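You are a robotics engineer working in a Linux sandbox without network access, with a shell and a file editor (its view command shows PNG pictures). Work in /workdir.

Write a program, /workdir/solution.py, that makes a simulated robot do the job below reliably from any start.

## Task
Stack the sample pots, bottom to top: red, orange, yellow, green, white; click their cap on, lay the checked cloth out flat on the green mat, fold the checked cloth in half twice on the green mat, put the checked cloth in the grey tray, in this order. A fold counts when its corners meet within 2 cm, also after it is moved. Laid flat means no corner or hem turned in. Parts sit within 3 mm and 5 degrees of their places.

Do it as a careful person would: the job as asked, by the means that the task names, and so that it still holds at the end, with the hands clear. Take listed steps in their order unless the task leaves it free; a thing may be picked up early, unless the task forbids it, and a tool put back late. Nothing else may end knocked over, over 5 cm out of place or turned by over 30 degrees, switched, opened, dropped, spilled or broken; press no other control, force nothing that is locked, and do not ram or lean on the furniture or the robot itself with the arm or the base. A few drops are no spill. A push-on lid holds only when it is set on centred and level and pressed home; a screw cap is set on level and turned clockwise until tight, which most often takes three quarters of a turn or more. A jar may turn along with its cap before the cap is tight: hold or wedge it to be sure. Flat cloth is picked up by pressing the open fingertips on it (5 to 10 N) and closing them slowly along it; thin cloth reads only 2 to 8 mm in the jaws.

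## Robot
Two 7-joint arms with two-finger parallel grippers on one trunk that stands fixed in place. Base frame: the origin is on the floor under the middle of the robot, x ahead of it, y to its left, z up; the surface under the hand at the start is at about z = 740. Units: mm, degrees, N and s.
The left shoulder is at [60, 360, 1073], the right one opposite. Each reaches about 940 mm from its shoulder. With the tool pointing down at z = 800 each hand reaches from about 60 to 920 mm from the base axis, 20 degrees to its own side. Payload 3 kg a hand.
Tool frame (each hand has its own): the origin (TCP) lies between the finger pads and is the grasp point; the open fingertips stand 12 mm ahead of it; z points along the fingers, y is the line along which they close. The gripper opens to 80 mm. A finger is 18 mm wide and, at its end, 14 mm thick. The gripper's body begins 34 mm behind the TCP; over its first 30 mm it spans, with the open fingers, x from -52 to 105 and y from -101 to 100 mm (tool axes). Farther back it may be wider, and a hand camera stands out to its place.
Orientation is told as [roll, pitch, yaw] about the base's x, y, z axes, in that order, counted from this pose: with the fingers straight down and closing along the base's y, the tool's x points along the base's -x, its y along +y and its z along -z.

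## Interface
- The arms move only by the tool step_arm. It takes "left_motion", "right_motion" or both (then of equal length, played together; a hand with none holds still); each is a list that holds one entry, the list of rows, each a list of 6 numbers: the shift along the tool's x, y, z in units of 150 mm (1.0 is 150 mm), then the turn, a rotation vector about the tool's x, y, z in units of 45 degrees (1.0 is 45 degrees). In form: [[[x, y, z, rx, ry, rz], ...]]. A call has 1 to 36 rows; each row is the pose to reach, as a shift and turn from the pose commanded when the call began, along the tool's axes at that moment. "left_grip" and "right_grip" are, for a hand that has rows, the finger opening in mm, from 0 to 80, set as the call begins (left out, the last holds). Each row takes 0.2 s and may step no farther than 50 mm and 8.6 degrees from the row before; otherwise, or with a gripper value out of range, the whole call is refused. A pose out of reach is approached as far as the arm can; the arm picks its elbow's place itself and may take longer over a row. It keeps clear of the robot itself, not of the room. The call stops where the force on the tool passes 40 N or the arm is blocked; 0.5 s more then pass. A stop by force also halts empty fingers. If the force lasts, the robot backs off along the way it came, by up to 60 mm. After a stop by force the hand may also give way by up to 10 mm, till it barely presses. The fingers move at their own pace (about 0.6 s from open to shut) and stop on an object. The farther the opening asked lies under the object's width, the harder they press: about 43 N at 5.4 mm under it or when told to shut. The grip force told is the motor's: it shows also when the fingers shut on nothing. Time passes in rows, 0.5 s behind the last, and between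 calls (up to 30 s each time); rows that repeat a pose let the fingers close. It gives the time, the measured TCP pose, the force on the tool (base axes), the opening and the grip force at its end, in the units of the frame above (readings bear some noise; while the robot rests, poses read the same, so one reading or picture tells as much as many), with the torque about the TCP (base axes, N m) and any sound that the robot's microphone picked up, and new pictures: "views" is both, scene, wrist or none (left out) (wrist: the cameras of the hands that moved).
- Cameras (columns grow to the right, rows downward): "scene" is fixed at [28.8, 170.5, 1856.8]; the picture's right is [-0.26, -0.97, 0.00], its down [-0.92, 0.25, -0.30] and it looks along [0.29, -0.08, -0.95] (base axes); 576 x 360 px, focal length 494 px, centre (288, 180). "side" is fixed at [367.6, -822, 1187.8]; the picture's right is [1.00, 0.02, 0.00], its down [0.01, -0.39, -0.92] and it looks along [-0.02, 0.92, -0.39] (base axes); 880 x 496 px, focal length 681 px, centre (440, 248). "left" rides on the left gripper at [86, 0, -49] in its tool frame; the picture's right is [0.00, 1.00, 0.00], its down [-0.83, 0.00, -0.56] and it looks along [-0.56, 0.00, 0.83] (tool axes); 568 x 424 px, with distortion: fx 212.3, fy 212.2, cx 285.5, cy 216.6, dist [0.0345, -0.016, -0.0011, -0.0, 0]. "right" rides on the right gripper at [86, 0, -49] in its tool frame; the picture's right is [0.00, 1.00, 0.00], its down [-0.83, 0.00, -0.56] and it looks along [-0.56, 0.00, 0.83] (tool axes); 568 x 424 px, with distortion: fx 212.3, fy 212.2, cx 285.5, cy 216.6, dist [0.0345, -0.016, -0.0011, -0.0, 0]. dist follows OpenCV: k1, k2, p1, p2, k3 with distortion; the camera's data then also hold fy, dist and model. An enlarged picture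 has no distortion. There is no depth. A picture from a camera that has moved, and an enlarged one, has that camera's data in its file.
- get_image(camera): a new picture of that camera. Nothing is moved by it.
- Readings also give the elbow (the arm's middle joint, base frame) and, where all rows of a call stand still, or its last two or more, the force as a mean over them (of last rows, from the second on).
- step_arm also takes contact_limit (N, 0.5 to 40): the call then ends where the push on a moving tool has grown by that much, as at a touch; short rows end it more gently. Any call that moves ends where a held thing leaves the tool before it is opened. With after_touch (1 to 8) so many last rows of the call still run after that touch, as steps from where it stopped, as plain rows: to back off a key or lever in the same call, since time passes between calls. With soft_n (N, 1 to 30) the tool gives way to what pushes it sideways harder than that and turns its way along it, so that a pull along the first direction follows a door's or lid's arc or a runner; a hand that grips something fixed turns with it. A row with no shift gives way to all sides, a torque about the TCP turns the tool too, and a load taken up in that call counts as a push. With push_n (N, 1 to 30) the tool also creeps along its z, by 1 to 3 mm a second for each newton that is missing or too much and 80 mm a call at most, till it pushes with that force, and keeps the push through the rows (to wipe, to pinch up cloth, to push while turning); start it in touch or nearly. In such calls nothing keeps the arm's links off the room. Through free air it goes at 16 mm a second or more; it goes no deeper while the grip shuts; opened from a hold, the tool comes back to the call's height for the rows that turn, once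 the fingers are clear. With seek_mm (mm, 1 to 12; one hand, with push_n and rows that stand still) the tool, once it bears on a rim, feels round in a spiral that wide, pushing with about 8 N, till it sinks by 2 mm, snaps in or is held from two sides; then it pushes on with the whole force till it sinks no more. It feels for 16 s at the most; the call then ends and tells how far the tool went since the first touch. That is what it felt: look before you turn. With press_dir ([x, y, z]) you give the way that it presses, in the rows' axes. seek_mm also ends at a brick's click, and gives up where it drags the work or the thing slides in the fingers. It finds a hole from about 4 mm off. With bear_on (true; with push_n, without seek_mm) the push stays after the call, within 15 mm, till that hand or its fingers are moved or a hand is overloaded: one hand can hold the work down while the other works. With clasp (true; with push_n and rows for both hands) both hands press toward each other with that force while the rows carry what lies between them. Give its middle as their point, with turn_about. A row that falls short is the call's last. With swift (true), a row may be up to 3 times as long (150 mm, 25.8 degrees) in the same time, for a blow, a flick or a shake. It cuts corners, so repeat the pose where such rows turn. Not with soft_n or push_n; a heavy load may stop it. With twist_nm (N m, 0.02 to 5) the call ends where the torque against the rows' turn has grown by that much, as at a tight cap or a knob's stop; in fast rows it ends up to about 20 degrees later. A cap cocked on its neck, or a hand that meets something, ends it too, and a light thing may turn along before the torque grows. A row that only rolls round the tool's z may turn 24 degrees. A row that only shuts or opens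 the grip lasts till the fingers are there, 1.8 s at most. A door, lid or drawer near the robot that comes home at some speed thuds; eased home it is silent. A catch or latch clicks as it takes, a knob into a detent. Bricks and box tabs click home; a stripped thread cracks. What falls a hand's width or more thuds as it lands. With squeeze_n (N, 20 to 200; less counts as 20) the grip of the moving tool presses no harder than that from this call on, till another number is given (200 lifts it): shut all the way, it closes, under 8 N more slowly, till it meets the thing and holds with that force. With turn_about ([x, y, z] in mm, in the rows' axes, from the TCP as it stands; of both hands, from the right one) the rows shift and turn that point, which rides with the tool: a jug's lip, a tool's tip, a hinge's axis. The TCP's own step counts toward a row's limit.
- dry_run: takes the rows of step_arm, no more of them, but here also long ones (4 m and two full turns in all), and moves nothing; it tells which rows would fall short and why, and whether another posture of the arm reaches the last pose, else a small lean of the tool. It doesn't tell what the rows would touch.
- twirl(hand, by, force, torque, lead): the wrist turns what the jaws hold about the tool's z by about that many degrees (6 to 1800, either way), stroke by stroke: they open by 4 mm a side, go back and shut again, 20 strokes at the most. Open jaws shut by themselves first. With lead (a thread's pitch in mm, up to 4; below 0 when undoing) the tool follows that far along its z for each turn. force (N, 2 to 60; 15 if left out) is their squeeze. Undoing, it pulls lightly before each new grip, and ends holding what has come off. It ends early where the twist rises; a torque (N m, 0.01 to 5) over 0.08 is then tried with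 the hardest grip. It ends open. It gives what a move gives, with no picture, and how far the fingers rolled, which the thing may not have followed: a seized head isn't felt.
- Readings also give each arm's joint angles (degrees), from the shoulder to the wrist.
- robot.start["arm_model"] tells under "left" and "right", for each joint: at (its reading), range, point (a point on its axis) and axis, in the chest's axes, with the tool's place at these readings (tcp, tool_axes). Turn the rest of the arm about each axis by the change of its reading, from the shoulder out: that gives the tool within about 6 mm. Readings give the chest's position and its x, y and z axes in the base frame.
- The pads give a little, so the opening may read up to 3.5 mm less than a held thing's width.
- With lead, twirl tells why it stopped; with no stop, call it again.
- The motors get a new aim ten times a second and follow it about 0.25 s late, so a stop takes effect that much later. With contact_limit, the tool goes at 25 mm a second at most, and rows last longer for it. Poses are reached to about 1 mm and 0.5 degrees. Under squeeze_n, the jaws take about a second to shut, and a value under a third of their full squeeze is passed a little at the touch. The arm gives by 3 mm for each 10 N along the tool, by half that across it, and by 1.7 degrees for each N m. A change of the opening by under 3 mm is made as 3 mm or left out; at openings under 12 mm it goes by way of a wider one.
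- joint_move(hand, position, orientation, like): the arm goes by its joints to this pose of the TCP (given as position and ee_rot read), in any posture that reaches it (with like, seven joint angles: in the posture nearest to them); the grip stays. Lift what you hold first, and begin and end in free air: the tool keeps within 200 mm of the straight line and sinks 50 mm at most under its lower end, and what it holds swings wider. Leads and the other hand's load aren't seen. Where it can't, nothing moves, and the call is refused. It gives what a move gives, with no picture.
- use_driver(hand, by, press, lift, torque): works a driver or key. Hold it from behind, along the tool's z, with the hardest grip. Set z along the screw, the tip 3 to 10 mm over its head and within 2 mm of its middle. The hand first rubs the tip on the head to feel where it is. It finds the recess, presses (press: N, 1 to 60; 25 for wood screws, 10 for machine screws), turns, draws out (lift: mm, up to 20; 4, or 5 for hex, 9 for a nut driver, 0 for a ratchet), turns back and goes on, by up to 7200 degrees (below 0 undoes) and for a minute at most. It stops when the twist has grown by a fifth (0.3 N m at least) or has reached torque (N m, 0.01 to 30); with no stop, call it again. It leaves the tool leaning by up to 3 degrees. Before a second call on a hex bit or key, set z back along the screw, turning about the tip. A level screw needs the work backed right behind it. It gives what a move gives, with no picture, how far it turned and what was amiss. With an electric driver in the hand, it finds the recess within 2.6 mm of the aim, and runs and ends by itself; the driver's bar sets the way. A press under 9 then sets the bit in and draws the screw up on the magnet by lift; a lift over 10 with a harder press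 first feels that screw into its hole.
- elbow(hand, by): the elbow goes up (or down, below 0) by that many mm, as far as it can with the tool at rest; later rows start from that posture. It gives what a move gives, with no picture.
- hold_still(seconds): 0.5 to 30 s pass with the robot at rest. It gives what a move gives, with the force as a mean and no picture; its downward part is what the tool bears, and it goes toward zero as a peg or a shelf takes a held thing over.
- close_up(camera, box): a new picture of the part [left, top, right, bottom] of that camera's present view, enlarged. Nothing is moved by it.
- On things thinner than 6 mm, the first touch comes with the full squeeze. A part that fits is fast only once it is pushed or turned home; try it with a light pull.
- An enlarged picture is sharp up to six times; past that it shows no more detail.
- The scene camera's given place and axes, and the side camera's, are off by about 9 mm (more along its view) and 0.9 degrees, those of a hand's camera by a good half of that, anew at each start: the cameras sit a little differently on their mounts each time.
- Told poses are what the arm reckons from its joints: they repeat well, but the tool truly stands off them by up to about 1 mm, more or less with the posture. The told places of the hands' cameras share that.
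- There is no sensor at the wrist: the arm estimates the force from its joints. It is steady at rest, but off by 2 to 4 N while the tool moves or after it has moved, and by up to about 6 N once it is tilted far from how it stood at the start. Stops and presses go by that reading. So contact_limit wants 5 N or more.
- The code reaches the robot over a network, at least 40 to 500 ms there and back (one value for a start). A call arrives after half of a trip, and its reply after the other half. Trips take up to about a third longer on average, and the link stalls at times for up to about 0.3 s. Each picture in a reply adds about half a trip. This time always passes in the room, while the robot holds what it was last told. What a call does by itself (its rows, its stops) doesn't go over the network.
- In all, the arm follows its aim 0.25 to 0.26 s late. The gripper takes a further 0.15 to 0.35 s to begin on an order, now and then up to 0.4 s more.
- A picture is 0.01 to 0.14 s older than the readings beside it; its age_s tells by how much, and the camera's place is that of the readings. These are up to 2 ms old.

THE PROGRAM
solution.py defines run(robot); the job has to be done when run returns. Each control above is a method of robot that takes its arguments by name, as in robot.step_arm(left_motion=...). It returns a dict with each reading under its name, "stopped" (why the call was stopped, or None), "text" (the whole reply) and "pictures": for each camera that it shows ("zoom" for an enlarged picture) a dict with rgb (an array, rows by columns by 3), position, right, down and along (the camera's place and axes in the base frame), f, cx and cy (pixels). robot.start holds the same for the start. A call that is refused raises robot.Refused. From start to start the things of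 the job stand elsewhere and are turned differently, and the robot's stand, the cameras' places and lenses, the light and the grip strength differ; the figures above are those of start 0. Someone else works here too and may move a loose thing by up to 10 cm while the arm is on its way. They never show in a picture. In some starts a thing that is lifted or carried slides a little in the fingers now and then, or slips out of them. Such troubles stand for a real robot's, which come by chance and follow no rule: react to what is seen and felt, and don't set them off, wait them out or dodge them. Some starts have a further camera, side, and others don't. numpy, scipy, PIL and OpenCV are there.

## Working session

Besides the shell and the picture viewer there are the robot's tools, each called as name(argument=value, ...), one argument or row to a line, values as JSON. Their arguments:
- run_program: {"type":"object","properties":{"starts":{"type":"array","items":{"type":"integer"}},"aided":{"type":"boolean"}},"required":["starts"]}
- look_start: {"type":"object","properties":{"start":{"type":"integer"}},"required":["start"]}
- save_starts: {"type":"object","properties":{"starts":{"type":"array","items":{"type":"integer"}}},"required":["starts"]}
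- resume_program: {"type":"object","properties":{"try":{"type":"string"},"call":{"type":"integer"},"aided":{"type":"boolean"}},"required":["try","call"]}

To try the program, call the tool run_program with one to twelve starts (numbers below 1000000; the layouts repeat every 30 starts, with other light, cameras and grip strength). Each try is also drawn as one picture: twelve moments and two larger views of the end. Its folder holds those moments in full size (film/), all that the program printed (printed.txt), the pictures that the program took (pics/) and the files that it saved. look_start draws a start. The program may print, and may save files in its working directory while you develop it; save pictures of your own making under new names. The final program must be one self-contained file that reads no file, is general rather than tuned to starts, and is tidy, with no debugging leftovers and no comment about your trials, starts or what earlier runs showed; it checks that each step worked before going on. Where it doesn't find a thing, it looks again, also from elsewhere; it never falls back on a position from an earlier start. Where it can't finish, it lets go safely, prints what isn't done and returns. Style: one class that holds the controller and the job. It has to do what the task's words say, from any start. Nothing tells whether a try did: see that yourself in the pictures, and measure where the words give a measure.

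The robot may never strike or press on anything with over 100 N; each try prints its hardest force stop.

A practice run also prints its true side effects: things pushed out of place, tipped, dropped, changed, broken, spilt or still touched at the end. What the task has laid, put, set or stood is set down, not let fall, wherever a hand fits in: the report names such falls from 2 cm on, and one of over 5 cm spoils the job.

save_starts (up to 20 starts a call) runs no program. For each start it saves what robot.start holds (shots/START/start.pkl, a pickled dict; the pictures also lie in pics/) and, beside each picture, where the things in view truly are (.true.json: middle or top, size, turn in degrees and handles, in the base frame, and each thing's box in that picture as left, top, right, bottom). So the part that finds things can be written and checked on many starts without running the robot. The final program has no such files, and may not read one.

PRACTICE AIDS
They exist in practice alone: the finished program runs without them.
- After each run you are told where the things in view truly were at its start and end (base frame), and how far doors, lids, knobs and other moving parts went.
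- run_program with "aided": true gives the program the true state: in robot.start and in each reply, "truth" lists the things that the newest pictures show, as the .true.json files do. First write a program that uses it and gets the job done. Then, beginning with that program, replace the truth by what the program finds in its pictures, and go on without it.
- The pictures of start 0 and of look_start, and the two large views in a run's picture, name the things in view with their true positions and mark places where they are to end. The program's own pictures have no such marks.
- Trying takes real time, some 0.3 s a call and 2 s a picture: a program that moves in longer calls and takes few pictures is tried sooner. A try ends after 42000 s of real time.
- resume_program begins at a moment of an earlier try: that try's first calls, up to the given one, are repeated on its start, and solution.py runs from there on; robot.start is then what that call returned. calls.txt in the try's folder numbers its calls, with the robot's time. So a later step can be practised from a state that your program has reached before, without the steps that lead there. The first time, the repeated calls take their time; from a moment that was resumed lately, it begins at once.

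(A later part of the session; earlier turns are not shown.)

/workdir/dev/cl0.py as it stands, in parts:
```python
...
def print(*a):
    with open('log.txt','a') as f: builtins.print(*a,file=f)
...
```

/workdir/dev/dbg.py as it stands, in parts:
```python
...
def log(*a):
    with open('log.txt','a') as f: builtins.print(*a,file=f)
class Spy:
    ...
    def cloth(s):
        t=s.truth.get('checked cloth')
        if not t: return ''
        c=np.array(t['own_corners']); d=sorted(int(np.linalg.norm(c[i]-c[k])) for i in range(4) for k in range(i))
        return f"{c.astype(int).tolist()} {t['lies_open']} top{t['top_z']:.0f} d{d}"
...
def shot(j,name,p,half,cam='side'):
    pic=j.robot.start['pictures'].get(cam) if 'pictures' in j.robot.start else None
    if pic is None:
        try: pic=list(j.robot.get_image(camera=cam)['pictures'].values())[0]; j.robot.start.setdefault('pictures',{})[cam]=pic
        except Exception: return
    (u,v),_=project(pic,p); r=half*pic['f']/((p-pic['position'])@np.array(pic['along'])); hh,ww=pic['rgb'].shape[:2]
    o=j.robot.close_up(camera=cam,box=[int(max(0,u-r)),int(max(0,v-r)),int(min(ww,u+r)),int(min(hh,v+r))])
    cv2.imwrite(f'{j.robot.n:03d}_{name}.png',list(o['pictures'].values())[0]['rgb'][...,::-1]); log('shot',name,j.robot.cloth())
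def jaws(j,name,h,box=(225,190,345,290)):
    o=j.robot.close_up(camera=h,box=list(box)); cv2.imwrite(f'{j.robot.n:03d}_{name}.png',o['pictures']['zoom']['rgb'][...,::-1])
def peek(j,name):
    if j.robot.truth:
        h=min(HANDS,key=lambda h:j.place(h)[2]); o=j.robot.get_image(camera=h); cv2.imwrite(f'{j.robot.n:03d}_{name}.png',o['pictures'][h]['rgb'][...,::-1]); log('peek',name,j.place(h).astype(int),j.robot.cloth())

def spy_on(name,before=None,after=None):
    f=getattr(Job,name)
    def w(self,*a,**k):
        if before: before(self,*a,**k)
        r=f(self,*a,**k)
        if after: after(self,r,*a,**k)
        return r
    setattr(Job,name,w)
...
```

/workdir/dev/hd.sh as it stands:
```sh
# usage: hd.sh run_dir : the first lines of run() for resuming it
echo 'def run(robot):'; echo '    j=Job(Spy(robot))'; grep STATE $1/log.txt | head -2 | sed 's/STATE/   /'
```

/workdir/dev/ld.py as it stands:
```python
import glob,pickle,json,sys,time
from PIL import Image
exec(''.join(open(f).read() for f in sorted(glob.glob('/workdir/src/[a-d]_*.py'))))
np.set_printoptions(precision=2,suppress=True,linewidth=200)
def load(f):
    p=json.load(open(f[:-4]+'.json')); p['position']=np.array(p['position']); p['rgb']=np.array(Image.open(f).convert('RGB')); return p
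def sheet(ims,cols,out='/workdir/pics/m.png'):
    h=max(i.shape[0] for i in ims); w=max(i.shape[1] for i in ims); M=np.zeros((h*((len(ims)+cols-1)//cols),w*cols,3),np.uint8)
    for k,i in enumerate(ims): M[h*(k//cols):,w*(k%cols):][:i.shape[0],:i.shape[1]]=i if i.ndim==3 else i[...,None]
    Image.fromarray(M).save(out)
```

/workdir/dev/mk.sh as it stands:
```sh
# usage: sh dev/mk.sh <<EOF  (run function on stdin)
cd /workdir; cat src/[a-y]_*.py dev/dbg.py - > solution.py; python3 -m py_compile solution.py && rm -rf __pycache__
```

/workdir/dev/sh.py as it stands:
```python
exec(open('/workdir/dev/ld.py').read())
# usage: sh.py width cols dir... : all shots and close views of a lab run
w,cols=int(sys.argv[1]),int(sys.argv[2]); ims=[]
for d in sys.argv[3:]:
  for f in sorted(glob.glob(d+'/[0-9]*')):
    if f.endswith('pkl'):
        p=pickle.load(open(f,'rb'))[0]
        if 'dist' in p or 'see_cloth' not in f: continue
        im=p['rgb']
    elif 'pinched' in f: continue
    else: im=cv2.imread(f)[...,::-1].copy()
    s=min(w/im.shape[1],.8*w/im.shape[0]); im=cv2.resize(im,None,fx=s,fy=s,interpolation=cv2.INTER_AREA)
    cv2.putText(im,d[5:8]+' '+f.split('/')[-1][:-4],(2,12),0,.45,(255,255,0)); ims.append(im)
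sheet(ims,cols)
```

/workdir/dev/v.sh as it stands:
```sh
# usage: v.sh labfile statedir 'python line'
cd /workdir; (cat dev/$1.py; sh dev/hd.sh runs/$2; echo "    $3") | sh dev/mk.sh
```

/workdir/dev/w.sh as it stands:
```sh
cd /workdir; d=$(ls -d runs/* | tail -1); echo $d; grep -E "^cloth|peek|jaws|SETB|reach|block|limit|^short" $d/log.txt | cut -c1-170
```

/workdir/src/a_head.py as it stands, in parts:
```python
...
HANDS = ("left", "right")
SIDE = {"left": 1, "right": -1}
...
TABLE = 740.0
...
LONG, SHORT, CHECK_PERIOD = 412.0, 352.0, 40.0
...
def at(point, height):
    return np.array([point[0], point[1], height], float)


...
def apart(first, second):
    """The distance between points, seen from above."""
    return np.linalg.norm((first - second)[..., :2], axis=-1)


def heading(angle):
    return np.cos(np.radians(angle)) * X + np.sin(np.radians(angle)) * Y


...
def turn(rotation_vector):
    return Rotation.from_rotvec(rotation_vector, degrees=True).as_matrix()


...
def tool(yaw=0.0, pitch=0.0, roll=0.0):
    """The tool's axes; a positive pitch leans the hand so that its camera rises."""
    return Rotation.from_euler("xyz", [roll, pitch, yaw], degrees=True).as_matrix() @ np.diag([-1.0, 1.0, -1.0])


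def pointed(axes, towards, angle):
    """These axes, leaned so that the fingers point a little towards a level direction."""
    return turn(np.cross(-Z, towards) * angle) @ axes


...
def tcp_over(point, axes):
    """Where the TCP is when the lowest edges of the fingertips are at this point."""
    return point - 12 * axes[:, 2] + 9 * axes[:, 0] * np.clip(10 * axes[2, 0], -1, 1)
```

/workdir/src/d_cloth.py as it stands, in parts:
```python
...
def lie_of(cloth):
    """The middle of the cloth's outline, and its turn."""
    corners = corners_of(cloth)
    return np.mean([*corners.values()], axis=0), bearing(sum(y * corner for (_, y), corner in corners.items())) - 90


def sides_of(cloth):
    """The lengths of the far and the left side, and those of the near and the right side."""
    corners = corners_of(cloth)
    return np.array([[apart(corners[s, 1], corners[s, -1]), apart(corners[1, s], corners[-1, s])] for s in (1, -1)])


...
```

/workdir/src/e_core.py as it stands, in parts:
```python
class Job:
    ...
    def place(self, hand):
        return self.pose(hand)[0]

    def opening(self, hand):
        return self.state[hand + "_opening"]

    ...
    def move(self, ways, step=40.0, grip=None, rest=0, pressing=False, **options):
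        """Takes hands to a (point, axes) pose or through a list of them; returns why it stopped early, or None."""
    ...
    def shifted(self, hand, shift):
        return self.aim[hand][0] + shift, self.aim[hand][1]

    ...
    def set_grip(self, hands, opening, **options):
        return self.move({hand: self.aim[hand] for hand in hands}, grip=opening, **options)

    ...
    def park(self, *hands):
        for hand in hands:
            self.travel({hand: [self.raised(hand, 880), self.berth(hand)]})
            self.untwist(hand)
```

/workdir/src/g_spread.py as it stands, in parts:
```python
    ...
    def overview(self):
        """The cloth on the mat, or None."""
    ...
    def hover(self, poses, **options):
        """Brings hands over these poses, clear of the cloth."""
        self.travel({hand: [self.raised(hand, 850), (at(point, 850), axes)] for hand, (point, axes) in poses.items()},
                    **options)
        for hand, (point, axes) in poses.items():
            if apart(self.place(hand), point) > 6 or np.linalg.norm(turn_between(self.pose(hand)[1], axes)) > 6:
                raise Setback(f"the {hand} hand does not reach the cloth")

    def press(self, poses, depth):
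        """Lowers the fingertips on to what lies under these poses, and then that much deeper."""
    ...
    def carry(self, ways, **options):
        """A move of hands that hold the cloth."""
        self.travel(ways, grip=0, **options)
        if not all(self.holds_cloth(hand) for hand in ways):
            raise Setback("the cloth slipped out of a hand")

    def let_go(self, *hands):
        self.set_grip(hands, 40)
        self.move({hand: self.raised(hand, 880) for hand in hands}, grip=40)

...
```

View /workdir/pics/m2.png

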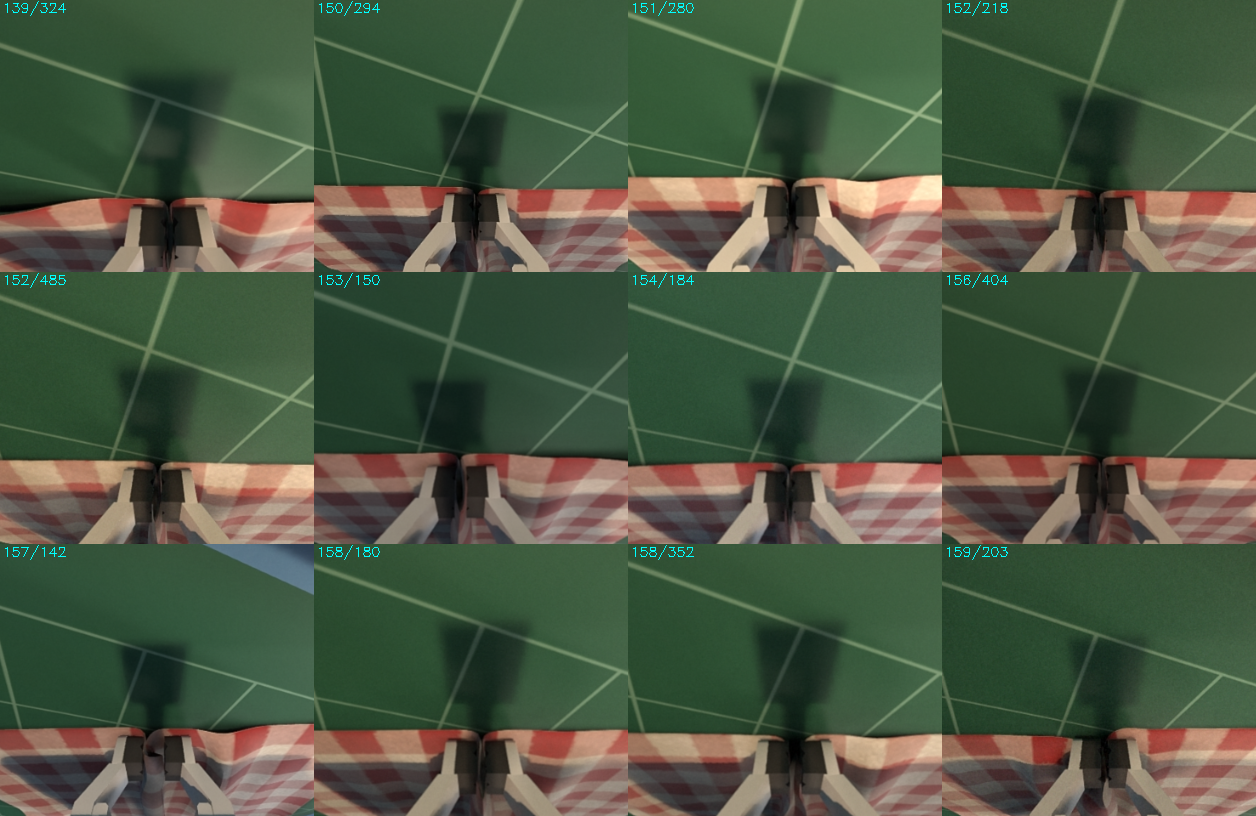

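```bash
cd /workdir; cat > dev/f3.py <<'EOF'
import sys,re,numpy as np
np.set_printoptions(linewidth=200)
C=lambda m:np.array(eval(re.search(r'\[\[.*\]\]',m).group(0)),float)
for d in sys.argv[1:]:
    L=open(d+'/log.txt').read().split('\n')
    for i,l in enumerate(L):
        if l.startswith('DO fold_second'):
            a=C(next(m for m in L[i::-1] if m.startswith('cloth')))
            far=sorted(np.argsort(-a[:,0])[:2],key=lambda k:-a[k,2]); near=sorted(np.argsort(a[:,0])[:2],key=lambda k:a[k,2]); o=far+near
            u=a[o[1],:2]-a[o[2],:2]; u/=np.linalg.norm(u); R=np.array([u,[-u[1],u[0]]]).T; c=(a[o[1],:2]+a[o[2],:2])/2
            q=((a[o,:2]-c)@R).round().astype(int); print(d[5:8],d[-3:],'x',q[:,0],'y',q[:,1],end=' ')
            for m in L[i:]:
                if m.startswith('cloth'): break
                if m.startswith('peek'):
                    q=((C(m)[o,:2]-a[o,:2])@R).round().astype(int); print(m.split()[1],q[:,0],q[:,1],end=' ')
            print()
EOF
python3 dev/f3.py runs/081_*
```

```text
081 139 x [ 172  178 -178 -164] y [-12   0   0 -11] pinched [-30 -30  25  32] [-1 -1 -2  0] 
081 150 x [ 177  173 -173 -169] y [ 2  0  0 -6] pinched [-32 -32  28  30] [0 1 3 2] 
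081 151 x [ 177  176 -176 -174] y [9 0 0 3] pinched [-33 -33  25  27] [-1  1 -4 -5] 
081 152 x [ 170  174 -174 -182] y [3 0 0 1] pinched [-29 -29  28  30] [-1 -1 -2  0] 
081 152 x [ 175  178 -178 -169] y [-2  0  0 -2] pinched [-35 -30  32  33] [2 1 4 3] 
081 153 x [ 170  177 -177 -176] y [-4  0  0  4] pinched [-35 -33  31  31] [ 1  2  1 -2] 
081 154 x [ 179  176 -176 -163] y [ 4  0  0 -8] pinched [-34 -33  25  28] [ 0  1 -2  1] 
081 156 x [ 171  177 -177 -148] y [  1   0   0 -28] pinched [-33 -27  32  31] [-1 -2  0  1] 
081 157 x [ 167  177 -177 -178] y [-8  0  0 -6] pinched [-32 -32  23  26] [ 4  4 -6 -3] 
081 158 x [ 175  176 -176 -171] y [-3  0  0 -3] pinched [-32 -33  31  32] [ 0 -1 -1 -1] 
081 158 x [ 176  175 -175 -168] y [-14   0   0  -2] pinched [-30 -30  31  32] [ 2  1 -1 -1] 
081 159 x [ 184  171 -171 -165] y [14  0  0 -5] pinched [-33 -31  32  31] [6 6 0 0] 
081 160 x [ 166  171 -171 -185] y [ 2  0  0 16] pinched [-32 -33  33  34] [3 2 1 1] 
081 160 x [ 158  170 -170 -182] y [-3  0  0 18] pinched [-33 -32  31  32] [ 4  4  0 -2] 
```

```bash
cd /workdir; for s in 157 153 160 158 154 159; do echo $s $(ls runs/081_start$s/pics | grep -c side) $(grep -n "DO fold_second" -B7 runs/081_start$s/log.txt | grep "#" | head -1 | cut -c1-40); done; cat > dev/lab_g.py <<'EOF'
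def peeking():
    spy_on('carry',after=lambda j,r,*a,**k:peek(j,'carry'))
    spy_on('set_grip',after=lambda j,r,h,o,**k:o==20 and peek(j,'open'))
EOF
sh dev/v.sh lab_g 081_start160 'peeking(); j.folds=1; j.fold_second(j.overview()); j.overview()'
```

```text
157 2 116-#119 203.2 let_go<hang_and_trail l[6
153 2 122-#126 221.4 let_go<hang_and_trail l[6
160 2 145-#146 296.0 let_go<hang_and_trail l[6
158 2 155-#157 308.7 let_go<hang_and_trail l[6
154 2 159-#161 274.4 let_go<hang_and_trail l[6
159 2 177-#179 363.0 let_go<hang_and_trail l[6
```

resume_program(
  try="081_start160",
  call=149,
  aided=true,
)

```text
start 160: the program ran to its end; ended at 371 s after 36 calls; force stops 1, the hardest at 60 N; side effects: none; picture: runs/082_start160/film.png
truly, at the start (base frame, mm): red sample pot middle [381.0, -111.0, 760.0], turned 122.0 degrees; orange sample pot middle [314.0, -329.0, 760.0], turned 170.0 degrees; yellow sample pot middle [397.0, -328.0, 760.0], turned -89.0 degrees; green sample pot middle [403.0, -243.0, 760.0], turned 41.0 degrees; white sample pot middle [288.0, -123.0, 760.0], turned 13.0 degrees; black pot cap middle [271.0, -242.0, 748.0], turned -64.0 degrees; checked cloth middle [443.0, 205.0, 763.0], its own corners [[420.0, 169.0, 741.0], [469.0, 107.0, 746.0], [404.0, 223.0, 764.0], [417.0, 388.0, 743.0]], 19% lying open; green mat top [498.0, 195.0, 740.0], turned -90.0 degrees; grey tray top [573.0, -245.0, 744.0], turned -90.0 degrees; grey tray middle [573.0, -245.0, 755.0], turned -90.0 degrees
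truly, at the end (base frame, mm): red sample pot middle [381.0, -111.0, 760.0], turned 122.0 degrees; orange sample pot middle [314.0, -329.0, 760.0], turned 170.0 degrees; yellow sample pot middle [397.0, -328.0, 760.0], turned -89.0 degrees; green sample pot middle [403.0, -243.0, 760.0], turned 41.0 degrees; white sample pot middle [288.0, -123.0, 760.0], turned 13.0 degrees; black pot cap middle [271.0, -242.0, 748.0], turned -64.0 degrees; checked cloth middle [470.0, 174.0, 744.0], its own corners [[355.0, 240.0, 741.0], [385.0, 244.0, 744.0], [373.0, 261.0, 750.0], [382.0, 259.0, 741.0]], 27% lying open; green mat top [498.0, 195.0, 740.0], turned -90.0 degrees; grey tray top [573.0, -245.0, 744.0], turned -90.0 degrees; grey tray middle [573.0, -245.0, 755.0], turned -90.0 degrees
```

```bash
cd /workdir; sh dev/w.sh
```

```text
runs/082_start160
cloth 0.531 [213 213 363 360] 0.998 [7, 3, 1] [[630, 400, 741], [314, 270, 741], [295, 280, 749], [625, 400, 742]] 0.52 top751 d[5, 22, 337, 341, 351, 355]
jaws 4.0 4.0
peek pinched [525 156 754] [[600, 389, 741], [345, 284, 741], [327, 295, 748], [595, 389, 742]] 0.42 top770 d[5, 22, 271, 275, 284, 288]
peek carry [524 156 852] [[531, 363, 741], [394, 297, 741], [375, 308, 747], [525, 364, 744]] 0.25 top869 d[6, 22, 147, 152, 160, 165]
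peek carry [333  53 913] [[300, 231, 741], [295, 234, 771], [276, 245, 763], [298, 244, 756]] 0.06 top927 d[18, 19, 23, 23, 30, 35]
peek carry [529  88 763] [[341, 240, 741], [368, 244, 744], [352, 256, 749], [367, 258, 741]] 0.23 top779 d[14, 17, 20, 21, 27, 31]
peek open [529  88 763] [[344, 243, 741], [370, 246, 744], [354, 258, 750], [370, 261, 741]] 0.25 top779 d[15, 18, 20, 20, 26, 31]
cloth 0.277 [213 216 197 182] 0.987 [20, 3, 2] [[355, 240, 741], [385, 244, 744], [373, 261, 750], [382, 259, 741]] 0.27 top763 d[12, 15, 21, 29, 30, 33]
```

```bash
cd /workdir; python3 - <<'EOF'
import glob,re
for d in sorted(glob.glob('runs/08[12]_*')):
    L=open(d+'/log.txt').read().split('\n')
    for i,l in enumerate(L):
        if l.startswith('DO fold_second'):
            o=[]
            for m in L[i:]:
                if m.startswith('cloth'): break
                if m.startswith('jaws'): o.append(m[5:])
                if 'carry<' in m: o.append('/'.join(re.findall(r' o([\d.]+ g\d+)',m)))
            print(d[-3:],' | '.join(o))
EOF
grep -E "gather|press" runs/082_start160/log.txt | sed -E 's/\[[^]]*\] F/F/g; s/j3=[-0-9]*//g; s/<take_crease//' | cut -c1-130; python3 dev/sh.py 420 3 runs/082_start160
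```

```text
139 7.0 4.1 | 4.1 g21/4.1 g20 | 4.1 g21/4.1 g21 | 4.4 g21/4.1 g21
150 8.0 3.4 | 8.0 g24/3.4 g39 | 7.6 g23/3.4 g39 | 7.6 g23/3.4 g38
151 4.2 4.0 | 4.2 g18/3.9 g17 | 4.2 g17/3.8 g17 | 4.5 g19/3.9 g17
152 13.0 4.4 | 13.0 g22/4.2 g20 | 13.0 g21/4.2 g20 | 13.0 g21/4.2 g20
152 7.5 3.6 | 3.9 g35/3.6 g36 | 3.6 g35/3.6 g35 | 4.2 g35/3.6 g35
153 4.0 5.0 | 4.0 g25/4.6 g19 | 4.0 g25/4.6 g18 | 4.3 g25/4.6 g18
154 4.0 3.4 | 4.0 g42/3.4 g42 | 4.0 g42/3.4 g42 | 4.0 g43/3.7 g42
156 4.0 4.6 | 4.0 g26/4.4 g21 | 4.0 g26/4.4 g20 | 3.8 g26/4.4 g19
157 4.0 11.5 | 4.0 g24/10.9 g23 | 4.0 g24/10.9 g23 | 4.3 g24/10.8 g23
158 3.6 3.6 | 3.6 g37/3.6 g37 | 3.6 g37/3.6 g37 | 3.6 g37/3.7 g37
158 10.4 5.8 | 10.4 g22/5.8 g20 | 10.0 g21/5.8 g20 | 10.2 g22/5.8 g21
159 5.1 3.8 | 5.1 g19/3.8 g21 | 5.1 g19/3.5 g21 | 5.1 g18/3.8 g21
160 4.0 4.0 | 4.0 g26/4.0 g25 | 4.0 g25/4.0 g25 | 4.0 g25/4.0 g25
160 4.0 3.8 | 4.0 g24/3.5 g19 | 4.0 g24/3.5 g18 | 4.0 g25/3.5 g19
160 4.0 4.0 | 4.0 g25/4.0 g25 | 4.0 g25/4.0 g25 | 4.0 g25/4.0 g25
#5 312.2 press<gather l[458.3 330.5 767.3] F-1.5 o70.5 g0  r[525.9 154.6 766.3] F0.4 o70.5 g0  
#6 315.0 press<gather l[458.4 331.1 757.7] F-0.2 o70.2 g0   stopped in row 10 (left hand): 
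#7 318.1 press<gather r[526.8 154.6 754.4] F0.9 o70.5 g0   stopped in row 11 (right hand): 
#8 320.0 press<gather l[459.1 330.5 757.1] F6.6 o70.5 g0  r[525.4 155.9 754.4] F9.0 o69.5 g0  
#9 322.0 gather l[459.6 330.7 757. ] F6.8 o65.2 g0  r[525.2 155.8 754.4] F8.6 o63.2 g0  
#10 324.1 gather l[458.9 330.3 757. ] F6.7 o60.2 g0  r[524.9 155.7 754.4] F8.7 o58.5 g0  
#11 326.1 gather l[459.  330.6 757.1] F7.0 o55.2 g0  r[525.3 156.2 754.4] F8.9 o53.8 g1  
#12 328.6 gather l[459.1 330.7 757.1] F4.7 o50.2 g0  r[525.2 156.3 754.5] F8.4 o46.8 g0  
#13 330.9 gather l[459.3 330.9 757.1] F4.7 o44.2 g0  r[524.7 156.  754.2] F8.6 o43.5 g0  
#14 332.3 gather l[458.7 330.6 757.1] F3.5 o38.5 g0  r[524.7 155.9 754.2] F8.9 o38.5 g0  
#15 333.7 gather l[458.8 330.6 757.1] F3.1 o33.8 g1  r[525.1 156.3 754.2] F8.4 o34.0 g1  
#16 335.6 gather l[458.9 330.7 757. ] F6.3 o28.0 g1  r[525.5 156.3 754.1] F8.7 o28.0 g0  
#17 337.6 gather l[459.1 330.8 757.1] F7.0 o24.2 g0  r[525.3 156.1 754.2] F8.2 o23.0 g0  
#18 339.0 gather l[459.5 331.  757.1] F6.2 o19.2 g2  r[525.  156.  754.4] F8.3 o18.5 g0  
#19 340.4 gather l[459.  330.6 757.1] F7.2 o14.2 g2  r[524.7 155.9 754.4] F8.5 o13.8 g1  
#20 342.4 gather l[459.6 330.6 757.1] F6.8 o4.0 g25  r[525.1 156.  754.4] F7.7 o4.0 g26  
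```

View /workdir/pics/m.png

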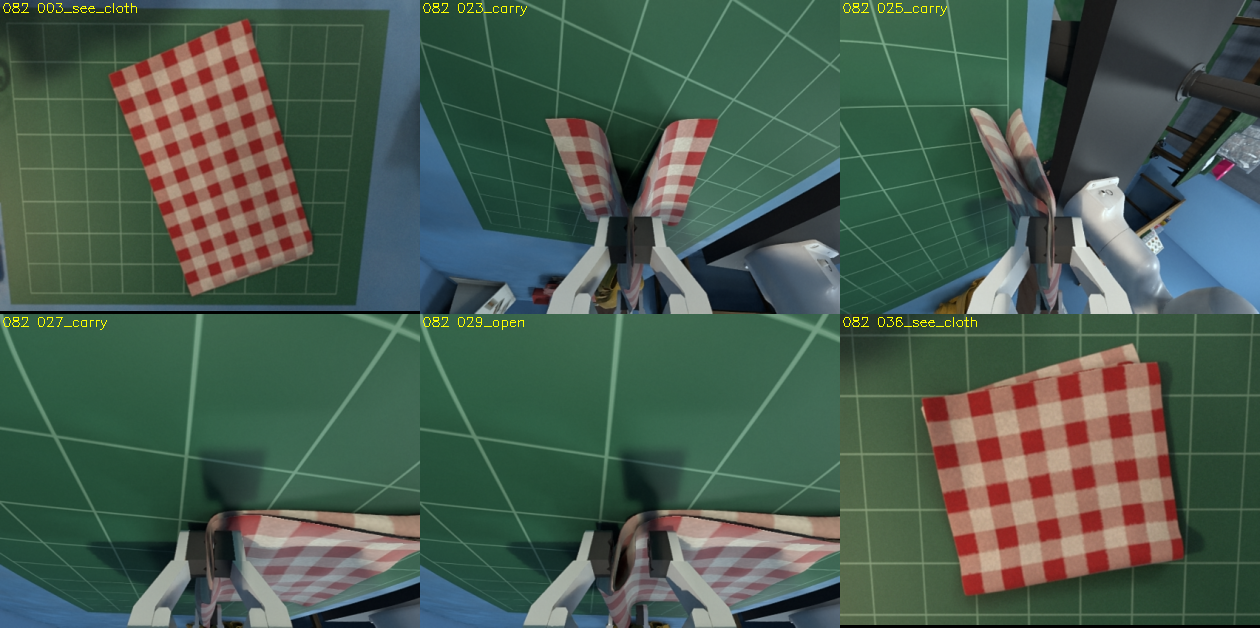

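```bash
cd /workdir; cat > dev/lab_g.py <<'EOF'
def lpeek(j,name,box=(150,90,420,350)):
    jaws(j,name,'left',box); log('peek',name,j.place('left').astype(int),j.robot.cloth())
def peeking():
    spy_on('carry',after=lambda j,r,*a,**k:lpeek(j,'carry'))
    spy_on('set_grip',after=lambda j,r,h,o,**k:o==20 and lpeek(j,'open'))
    spy_on('move',after=lambda j,r,*a,**k:k.get('pressing') and k.get('grip') in (55,35,15,0) and lpeek(j,'g',(165,190,405,370)))
peek=lambda *a:0
EOF
sh dev/v.sh lab_g 081_start160 'peeking(); j.folds=1; j.fold_second(j.overview()); j.overview()'
```

```text
(no output)
```

resume_program(
  try="081_start160",
  call=149,
  aided=true,
)

```text
start 160: the program ran to its end; ended at 374 s after 41 calls; force stops 0; side effects: none; picture: runs/083_start160/film.png
truly, at the start (base frame, mm): red sample pot middle [381.0, -111.0, 760.0], turned 122.0 degrees; orange sample pot middle [314.0, -329.0, 760.0], turned 170.0 degrees; yellow sample pot middle [397.0, -328.0, 760.0], turned -89.0 degrees; green sample pot middle [403.0, -243.0, 760.0], turned 41.0 degrees; white sample pot middle [288.0, -123.0, 760.0], turned 13.0 degrees; black pot cap middle [271.0, -242.0, 748.0], turned -64.0 degrees; checked cloth middle [443.0, 205.0, 763.0], its own corners [[420.0, 169.0, 741.0], [469.0, 107.0, 746.0], [404.0, 223.0, 764.0], [417.0, 388.0, 743.0]], 19% lying open; green mat top [498.0, 195.0, 740.0], turned -90.0 degrees; grey tray top [573.0, -245.0, 744.0], turned -90.0 degrees; grey tray middle [573.0, -245.0, 755.0], turned -90.0 degrees
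truly, at the end (base frame, mm): red sample pot middle [381.0, -111.0, 760.0], turned 122.0 degrees; orange sample pot middle [314.0, -329.0, 760.0], turned 170.0 degrees; yellow sample pot middle [397.0, -328.0, 760.0], turned -89.0 degrees; green sample pot middle [403.0, -243.0, 760.0], turned 41.0 degrees; white sample pot middle [288.0, -123.0, 760.0], turned 13.0 degrees; black pot cap middle [271.0, -242.0, 748.0], turned -64.0 degrees; checked cloth middle [453.0, 173.0, 744.0], its own corners [[349.0, 259.0, 742.0], [365.0, 232.0, 744.0], [358.0, 257.0, 749.0], [369.0, 270.0, 741.0]], 27% lying open; green mat top [498.0, 195.0, 740.0], turned -90.0 degrees; grey tray top [573.0, -245.0, 744.0], turned -90.0 degrees; grey tray middle [573.0, -245.0, 755.0], turned -90.0 degrees
```

```bash
cd /workdir; sh dev/w.sh; python3 dev/sh.py 330 4 runs/083_start160
```

```text
runs/083_start160
cloth 0.531 [213 213 363 360] 0.998 [6, 3, 1] [[630, 400, 741], [314, 270, 741], [295, 280, 749], [625, 400, 742]] 0.52 top751 d[5, 22, 337, 341, 351, 355]
peek g [458 331 757] [[622, 398, 741], [322, 272, 741], [303, 282, 748], [617, 399, 742]] 0.49 top759 d[5, 22, 321, 325, 335, 339]
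peek g [458 331 757] [[612, 395, 741], [331, 275, 741], [313, 286, 747], [607, 396, 742]] 0.46 top767 d[5, 21, 301, 305, 313, 318]
peek g [457 330 757] [[601, 393, 741], [340, 280, 741], [322, 290, 748], [597, 393, 742]] 0.44 top771 d[4, 21, 280, 284, 293, 297]
peek g [458 330 757] [[597, 393, 741], [343, 281, 741], [325, 291, 748], [592, 393, 743]] 0.43 top770 d[5, 21, 273, 277, 285, 290]
peek g [458 330 757] [[597, 393, 741], [343, 280, 741], [324, 289, 749], [592, 393, 743]] 0.43 top771 d[5, 22, 273, 278, 287, 292]
jaws 3.8 12.0
peek carry [458 330 855] [[532, 374, 741], [391, 296, 741], [373, 307, 745], [524, 375, 744]] 0.27 top868 d[8, 21, 154, 161, 165, 172]
peek carry [300 237 914] [[285, 248, 745], [291, 223, 759], [272, 243, 761], [289, 256, 761]] 0.07 top926 d[18, 21, 21, 27, 29, 33]
peek carry [499 272 765] [[349, 260, 741], [364, 232, 744], [356, 258, 748], [369, 270, 741]] 0.24 top778 d[10, 19, 22, 27, 31, 38]
peek open [499 272 765] [[349, 260, 741], [364, 233, 744], [356, 258, 748], [369, 270, 741]] 0.26 top781 d[10, 19, 22, 26, 31, 37]
cloth 0.281 [212 226 195 184] 0.977 [12, 11, 4] [[349, 259, 742], [365, 232, 744], [358, 257, 749], [369, 270, 741]] 0.27 top759 d[11, 18, 22, 26, 31, 38]
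```

View /workdir/pics/m.png

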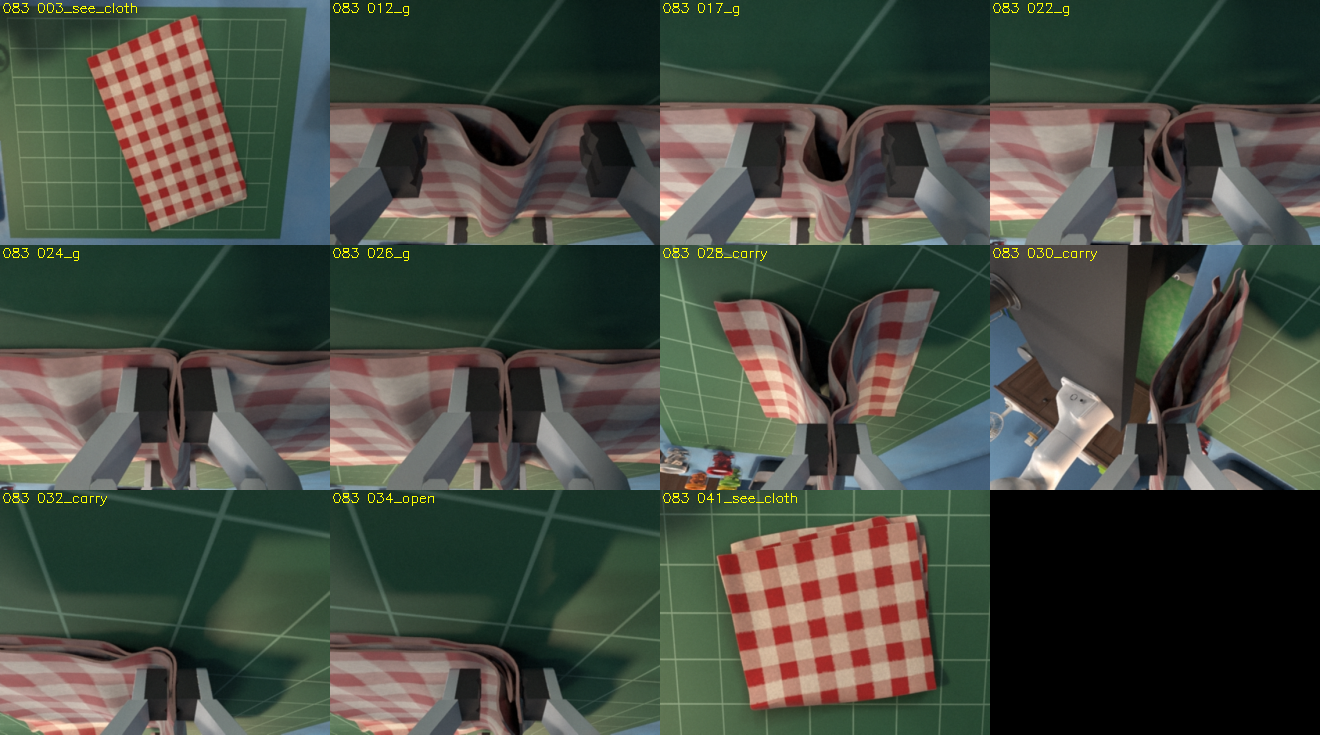

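```bash
cd /workdir; sed -n 172,178p runs/083_start160/calls.txt | cut -c1-100; cat >> dev/lab_g.py <<'EOF'
def creep(j):
    B=(215,230,355,380)
    j.set_grip(HANDS,0,squeeze_n=200); lpeek(j,'sq',B); log('jaws',j.opening('left'),j.state['left_gripper_force'])
    for dz in (30,40,50,70):
        j.carry({h:j.shifted(h,dz*Z) for h in HANDS},step=10); lpeek(j,'up',B)
    j.robot.hold_still(seconds=8); lpeek(j,'held',B); lpeek(j,'all'); shot(j,'side',j.place('left')-90*Z-90*Y,150)
EOF
sh dev/v.sh lab_g 081_start160 'creep(j)'
```

```text
172 342.7 s step_arm
173 343.0 s close_up
174 344.6 s step_arm
175 344.9 s close_up
176 347.1 s step_arm
177 347.4 s close_up
178 351.4 s step_arm
```

resume_program(
  try="083_start160",
  call=175,
  aided=true,
)

```text
start 160: the program ran to its end; ended at 366 s after 15 calls; force stops 0; side effects: checked cloth is still touched; picture: runs/084_start160/film.png
truly, at the start (base frame, mm): red sample pot middle [381.0, -111.0, 760.0], turned 122.0 degrees; orange sample pot middle [314.0, -329.0, 760.0], turned 170.0 degrees; yellow sample pot middle [397.0, -328.0, 760.0], turned -89.0 degrees; green sample pot middle [403.0, -243.0, 760.0], turned 41.0 degrees; white sample pot middle [288.0, -123.0, 760.0], turned 13.0 degrees; black pot cap middle [271.0, -242.0, 748.0], turned -64.0 degrees; checked cloth middle [443.0, 205.0, 763.0], its own corners [[420.0, 169.0, 741.0], [469.0, 107.0, 746.0], [404.0, 223.0, 764.0], [417.0, 388.0, 743.0]], 19% lying open; green mat top [498.0, 195.0, 740.0], turned -90.0 degrees; grey tray top [573.0, -245.0, 744.0], turned -90.0 degrees; grey tray middle [573.0, -245.0, 755.0], turned -90.0 degrees
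truly, at the end (base frame, mm): red sample pot middle [381.0, -111.0, 760.0], turned 122.0 degrees; orange sample pot middle [314.0, -329.0, 760.0], turned 170.0 degrees; yellow sample pot middle [397.0, -328.0, 760.0], turned -89.0 degrees; green sample pot middle [403.0, -243.0, 760.0], turned 41.0 degrees; white sample pot middle [288.0, -123.0, 760.0], turned 13.0 degrees; black pot cap middle [271.0, -242.0, 748.0], turned -64.0 degrees; checked cloth middle [491.0, 248.0, 859.0], its own corners [[451.0, 341.0, 774.0], [462.0, 318.0, 788.0], [436.0, 335.0, 785.0], [453.0, 352.0, 792.0]], 6% lying open; grey tray top [573.0, -245.0, 744.0], turned -90.0 degrees; yellow t-shirt middle [392.0, 644.0, 770.0], its own corners (two of the hem, then the upper outer ends) [[314.0, 665.0, 742.0], [380.0, 616.0, 744.0], [379.0, 559.0, 741.0], [337.0, 734.0, 741.0]], the middle of its top edge [490.0, 620.0, 749.0], 18% lying open; grey tray middle [573.0, -245.0, 755.0], turned -90.0 degrees
```

```bash
cd /workdir; sh dev/w.sh; python3 dev/sh.py 330 4 runs/084_start160
```

```text
runs/084_start160
peek sq [458 330 757] [[597, 393, 741], [343, 280, 741], [324, 289, 749], [592, 393, 743]] 0.43 top771 d[5, 22, 273, 278, 287, 292]
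jaws 3.8 25.4
peek up [458 330 784] [[591, 393, 741], [340, 278, 741], [323, 289, 749], [584, 394, 743]] 0.43 top797 d[7, 21, 270, 276, 281, 287]
peek up [458 331 824] [[569, 387, 741], [364, 288, 741], [347, 299, 748], [561, 388, 743]] 0.36 top837 d[8, 21, 220, 227, 231, 238]
peek up [458 331 874] [[509, 369, 741], [413, 304, 741], [392, 316, 741], [501, 369, 742]] 0.22 top887 d[8, 24, 109, 115, 121, 128]
peek up [458 331 944] [[448, 339, 774], [460, 317, 789], [434, 333, 786], [449, 351, 792]] 0.06 top958 d[19, 21, 24, 29, 30, 35]
peek held [458 331 944] [[451, 341, 774], [462, 318, 788], [436, 335, 785], [453, 352, 792]] 0.06 top957 d[19, 21, 25, 29, 31, 35]
peek all [458 331 944] [[451, 341, 774], [462, 318, 788], [436, 335, 785], [453, 353, 792]] 0.06 top957 d[19, 21, 25, 29, 31, 36]
```

View /workdir/pics/m.png

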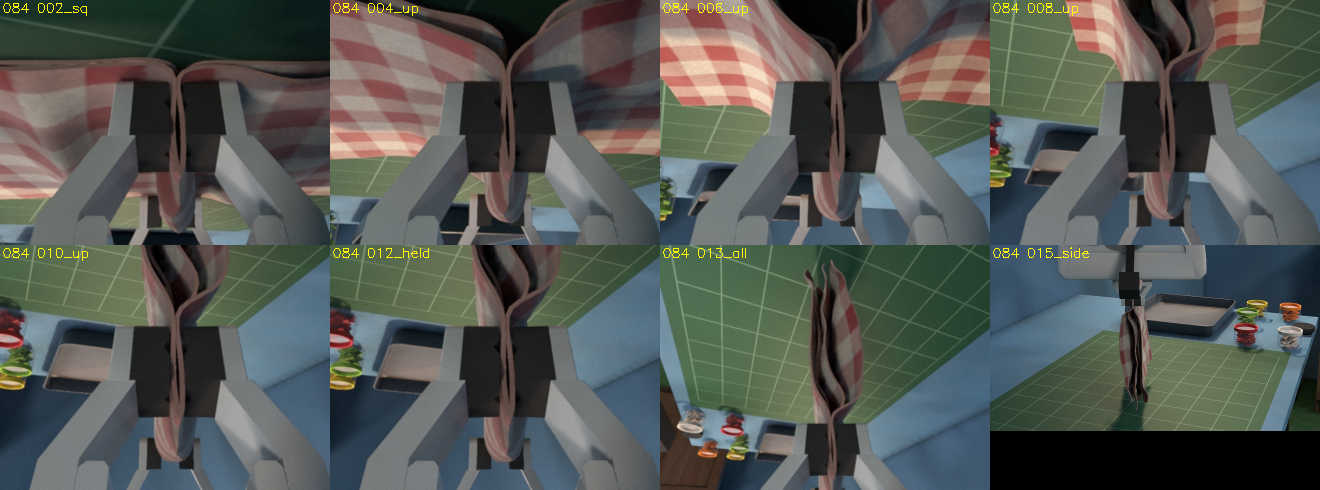

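```bash
cd /workdir; cat > dev/lab_g.py <<'EOF'
peek=lambda *a:0
def corners(j): return np.array(j.robot.truth['checked cloth']['own_corners'],float)
def rep(j,name,ang,box=(150,90,420,350)):
    if box: jaws(j,name,'left',box)
    q=((corners(j)[j.o]-j.place('left'))@turn(ang*Z)).round().astype(int); c=corners(j)
    log('peek',name,'x',q[:,0],'y',q[:,1],'z',q[:,2],'xy',int(apart(c[:,None],c).max()),j.opening('left'),j.opening('right'))
def soft(j,poses,W,stop,lift):
    j.hover(poses,grip=W,squeeze_n=200)
    pressed=j.press(poses,3)
    for o in np.arange(W-5,stop-1,-5): j.move(pressed,grip=o,pressing=True)
    j.move({h:(p+lift*Z,a) for h,(p,a) in poses.items()},step=3)
    j.set_grip(poses,14); j.set_grip(poses,0,squeeze_n=20,rest=3)
def f2(j,W=70,stop=30,lift=9,bias=0,lean=30,drag=0):
    j.folds=1; cloth=j.overview(); a=corners(j)
    j.o=sorted(np.argsort(-a[:,0])[:2],key=lambda k:-a[k,2])+sorted(np.argsort(a[:,0])[:2],key=lambda k:a[k,2])
    middle, angle = lie_of(cloth)
    half, poses = sides_of(cloth)[:, 0].mean() / 2, {}
    for hand, inset, pitch in (("left", 7.5, -15), ("right", 5.5, -7)):
        axes = tool(angle - 90 * SIDE[hand], pitch)
        poses[hand] = tcp_over(middle + turn(angle * Z) @ [bias, SIDE[hand] * (half - inset), 0], axes), axes
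    soft(j,poses,W,stop,lift); rep(j,'gath',angle,(165,190,405,370))
    hang=SHORT/2-W/2+lift; goal=at((515,180),TABLE)
    mid = at(np.mean([point for point, _ in poses.values()], axis=0), TABLE)
    spin, way = turn((10 - angle) * Z), heading(10)
    def through(*stations):
        return {hand: [(goal + spin @ (point - mid) - before * way + height * Z, pointed(spin @ axes, -way, l))
                       for before, height, l in stations] for hand, (point, axes) in poses.items()}
    j.carry({hand: (point + (hang +30) * Z, axes) for hand, (point, axes) in poses.items()}, step=20,rest=3); rep(j,'hang',angle)
    j.carry(through((hang + 60, hang + 20, lean)), step=20, rest=3)
    j.carry(through((hang - 20, hang - 17, lean), (15, 22, 10), (0, 10, 0)), step=15); rep(j,'down',10)
    j.set_grip(poses, 20)
    j.move(through((-10, 10, 0), (-16, 14, 0), (-30, 14, 0), (-30, 30, 0)), step=6, grip=20); rep(j,'free',10)
    j.let_go(*poses); j.park('right'); j.overview()
EOF
sh dev/v.sh lab_g 081_start153 'f2(j)'
```

```text
(no output)
```

resume_program(
  try="081_start153",
  call=129,
  aided=true,
)

```text
start 153: the program ran to its end; ended at 294 s after 34 calls; force stops 0; side effects: none; picture: runs/085_start153/film.png
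truly, at the start (base frame, mm): red sample pot middle [405.0, -154.0, 760.0], turned -146.0 degrees; orange sample pot middle [307.0, -307.0, 760.0], turned 158.0 degrees; yellow sample pot middle [388.0, -306.0, 760.0], turned -86.0 degrees; green sample pot middle [391.0, -233.0, 760.0], turned -90.0 degrees; white sample pot middle [314.0, -147.0, 760.0], turned 46.0 degrees; black pot cap middle [312.0, -230.0, 748.0], turned 179.0 degrees; checked cloth middle [459.0, 93.0, 766.0], its own corners [[442.0, 54.0, 741.0], [490.0, -5.0, 743.0], [411.0, 75.0, 766.0], [412.0, 249.0, 741.0]], 16% lying open; green mat top [498.0, 195.0, 740.0], turned -90.0 degrees; grey tray top [573.0, -245.0, 744.0], turned -90.0 degrees; grey tray middle [573.0, -245.0, 755.0], turned -90.0 degrees
truly, at the end (base frame, mm): red sample pot middle [405.0, -154.0, 760.0], turned -146.0 degrees; orange sample pot middle [307.0, -307.0, 760.0], turned 158.0 degrees; yellow sample pot middle [388.0, -306.0, 760.0], turned -86.0 degrees; green sample pot middle [391.0, -233.0, 760.0], turned -90.0 degrees; white sample pot middle [314.0, -147.0, 760.0], turned 46.0 degrees; black pot cap middle [312.0, -230.0, 748.0], turned 179.0 degrees; checked cloth middle [454.0, 175.0, 744.0], its own corners [[351.0, 267.0, 741.0], [350.0, 248.0, 743.0], [367.0, 266.0, 751.0], [379.0, 254.0, 741.0]], 27% lying open; green mat top [498.0, 195.0, 740.0], turned -90.0 degrees; grey tray top [573.0, -245.0, 744.0], turned -90.0 degrees; grey tray middle [573.0, -245.0, 755.0], turned -90.0 degrees
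```

```bash
cd /workdir; sh dev/w.sh; python3 dev/sh.py 420 3 runs/085_start153
```

```text
runs/085_start153
cloth 0.531 [214 213 360 362] 0.998 [8, 3, 1] [[631, 398, 741], [297, 278, 741], [297, 282, 746], [625, 392, 752]] 0.51 top752 d[6, 13, 346, 347, 353, 354]
peek gath x [ 136  145 -149 -148] y [13 19  4  7] z [-11 -22 -22 -17] xy 294 5.3 9.2
peek hang x [ 17   6  -8 -13] y [ 2 18 -1  4] z [-160 -168 -170 -164] xy 30 5.3 8.6
peek down x [-121 -146 -151 -148] y [ 2 20  1  6] z [-24 -24 -22 -14] xy 30 5.6 8.2
peek free x [-151 -177 -181 -161] y [ 2 20  1 16] z [-43 -43 -41 -33] xy 30 20.5 20.1
cloth 0.279 [216 215 194 185] 0.988 [9, 6, 5] [[351, 267, 741], [350, 248, 743], [367, 266, 751], [379, 254, 741]] 0.27 top757 d[18, 19, 19, 26, 29, 30]
```

View /workdir/pics/m.png

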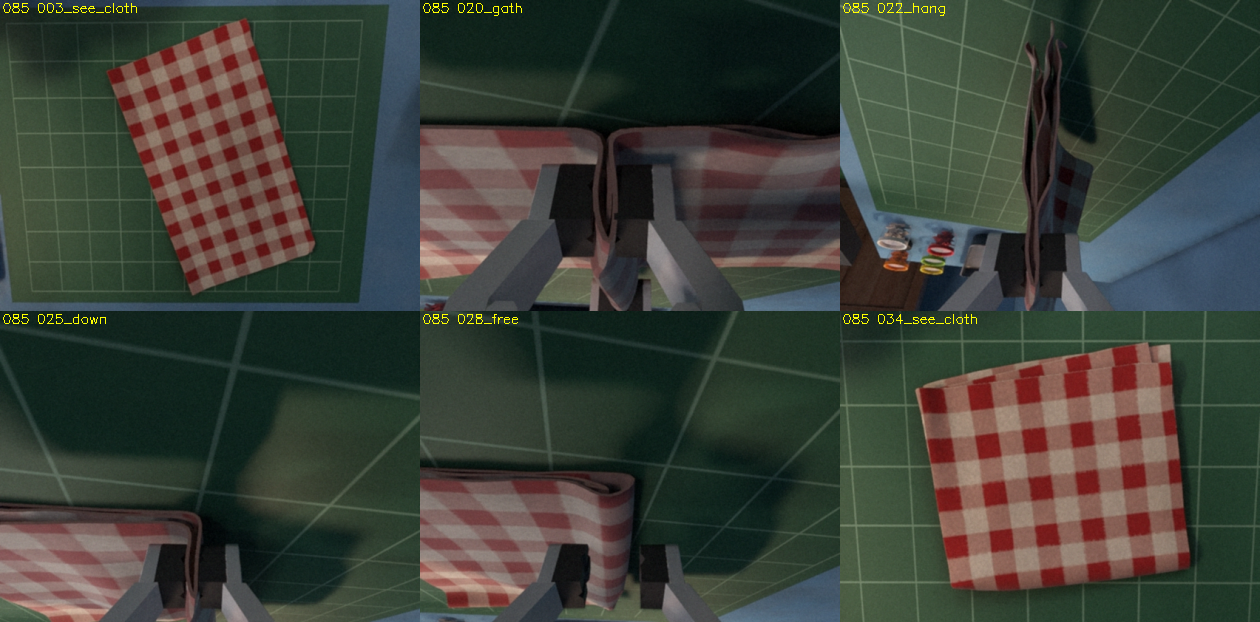

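```bash
cd /workdir; for s in 155 156 160; do grep -E "^cloth (0.9[6-9]|1\.)|^DO (smooth|lay|tips|fold_first)" runs/081_start$s/log.txt | python3 -c "
import sys,re
o=''
for l in sys.stdin:
    if l.startswith('DO'): o+=l.split()[1][0]; continue
    c=sorted(eval(re.search(r'\[\[.*\]\]',l).group(0)),key=lambda p:(p[0]>480,p[1])); print(o,l[6:].split(' [[')[0],[p[2]-740 for p in c]); o=''
"; done
```

```text
l 0.996 [423 400 352 361] 0.981 [11, 7, 6] [12, 7, 12, 1]
fl 1.017 [421 411 353 358] 0.994 [16, 16, 7] [9, 7, 1, 1]
ss 1.019 [421 412 354 358] 0.995 [14, 13, 7] [24, 7, 1, 1]
ss 1.02 [421 412 354 358] 0.995 [14, 13, 7] [25, 7, 1, 1]
l 1.021 [423 416 357 355] 0.989 [30, 13, 4] [12, 17, 3, 2]
l 1.019 [418 418 354 356] 0.992 [22, 14, 9] [7, 5, 1, 1]
sss 1.02 [419 417 354 356] 0.994 [22, 8, 7] [7, 5, 1, 1]
ss 1.02 [419 417 354 356] 0.993 [22, 8, 7] [8, 5, 1, 1]
l 1.022 [424 413 356 358] 0.991 [30, 10, 6] [11, 18, 1, 1]
t 1.025 [419 417 356 358] 0.994 [23, 12, 5] [10, 6, 1, 1]
ss 1.026 [419 417 356 358] 0.994 [22, 7, 6] [11, 6, 1, 1]
s 1.026 [418 417 355 359] 0.994 [21, 7, 5] [11, 6, 1, 1]
l 1.03 [422 414 359 359] 0.992 [20, 10, 5] [3, 12, 1, 13]
ss 1.032 [422 415 360 359] 0.994 [16, 9, 4] [3, 9, 1, 13]
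ss 1.033 [422 415 360 359] 0.994 [16, 9, 4] [3, 8, 1, 13]
l 1.03 [423 412 356 362] 0.994 [18, 9, 6] [17, 1, 4, 4]
ss 1.032 [423 412 357 361] 0.996 [13, 9, 7] [17, 1, 4, 1]
ss 1.032 [423 412 357 361] 0.996 [13, 9, 6] [17, 1, 4, 1]
l 1.032 [420 416 359 359] 0.995 [16, 16, 6] [5, 12, 1, 4]
ss 1.034 [421 416 358 359] 0.996 [15, 7, 6] [5, 9, 1, 4]
s 1.034 [420 417 359 359] 0.996 [16, 7, 6] [5, 9, 1, 4]
l 1.035 [421 417 356 361] 0.997 [11, 9, 7] [17, 1, 4, 3]
l 1.015 [422 407 354 362] 0.989 [9, 7, 6] [15, 5, 1, 1]
fl 1.01 [425 403 352 363] 0.987 [18, 12, 7] [9, 9, 1, 10]
ss 1.016 [425 404 352 362] 0.993 [11, 8, 7] [9, 9, 2, 15]
ss 1.018 [426 405 352 361] 0.993 [11, 7, 7] [9, 8, 2, 15]
```

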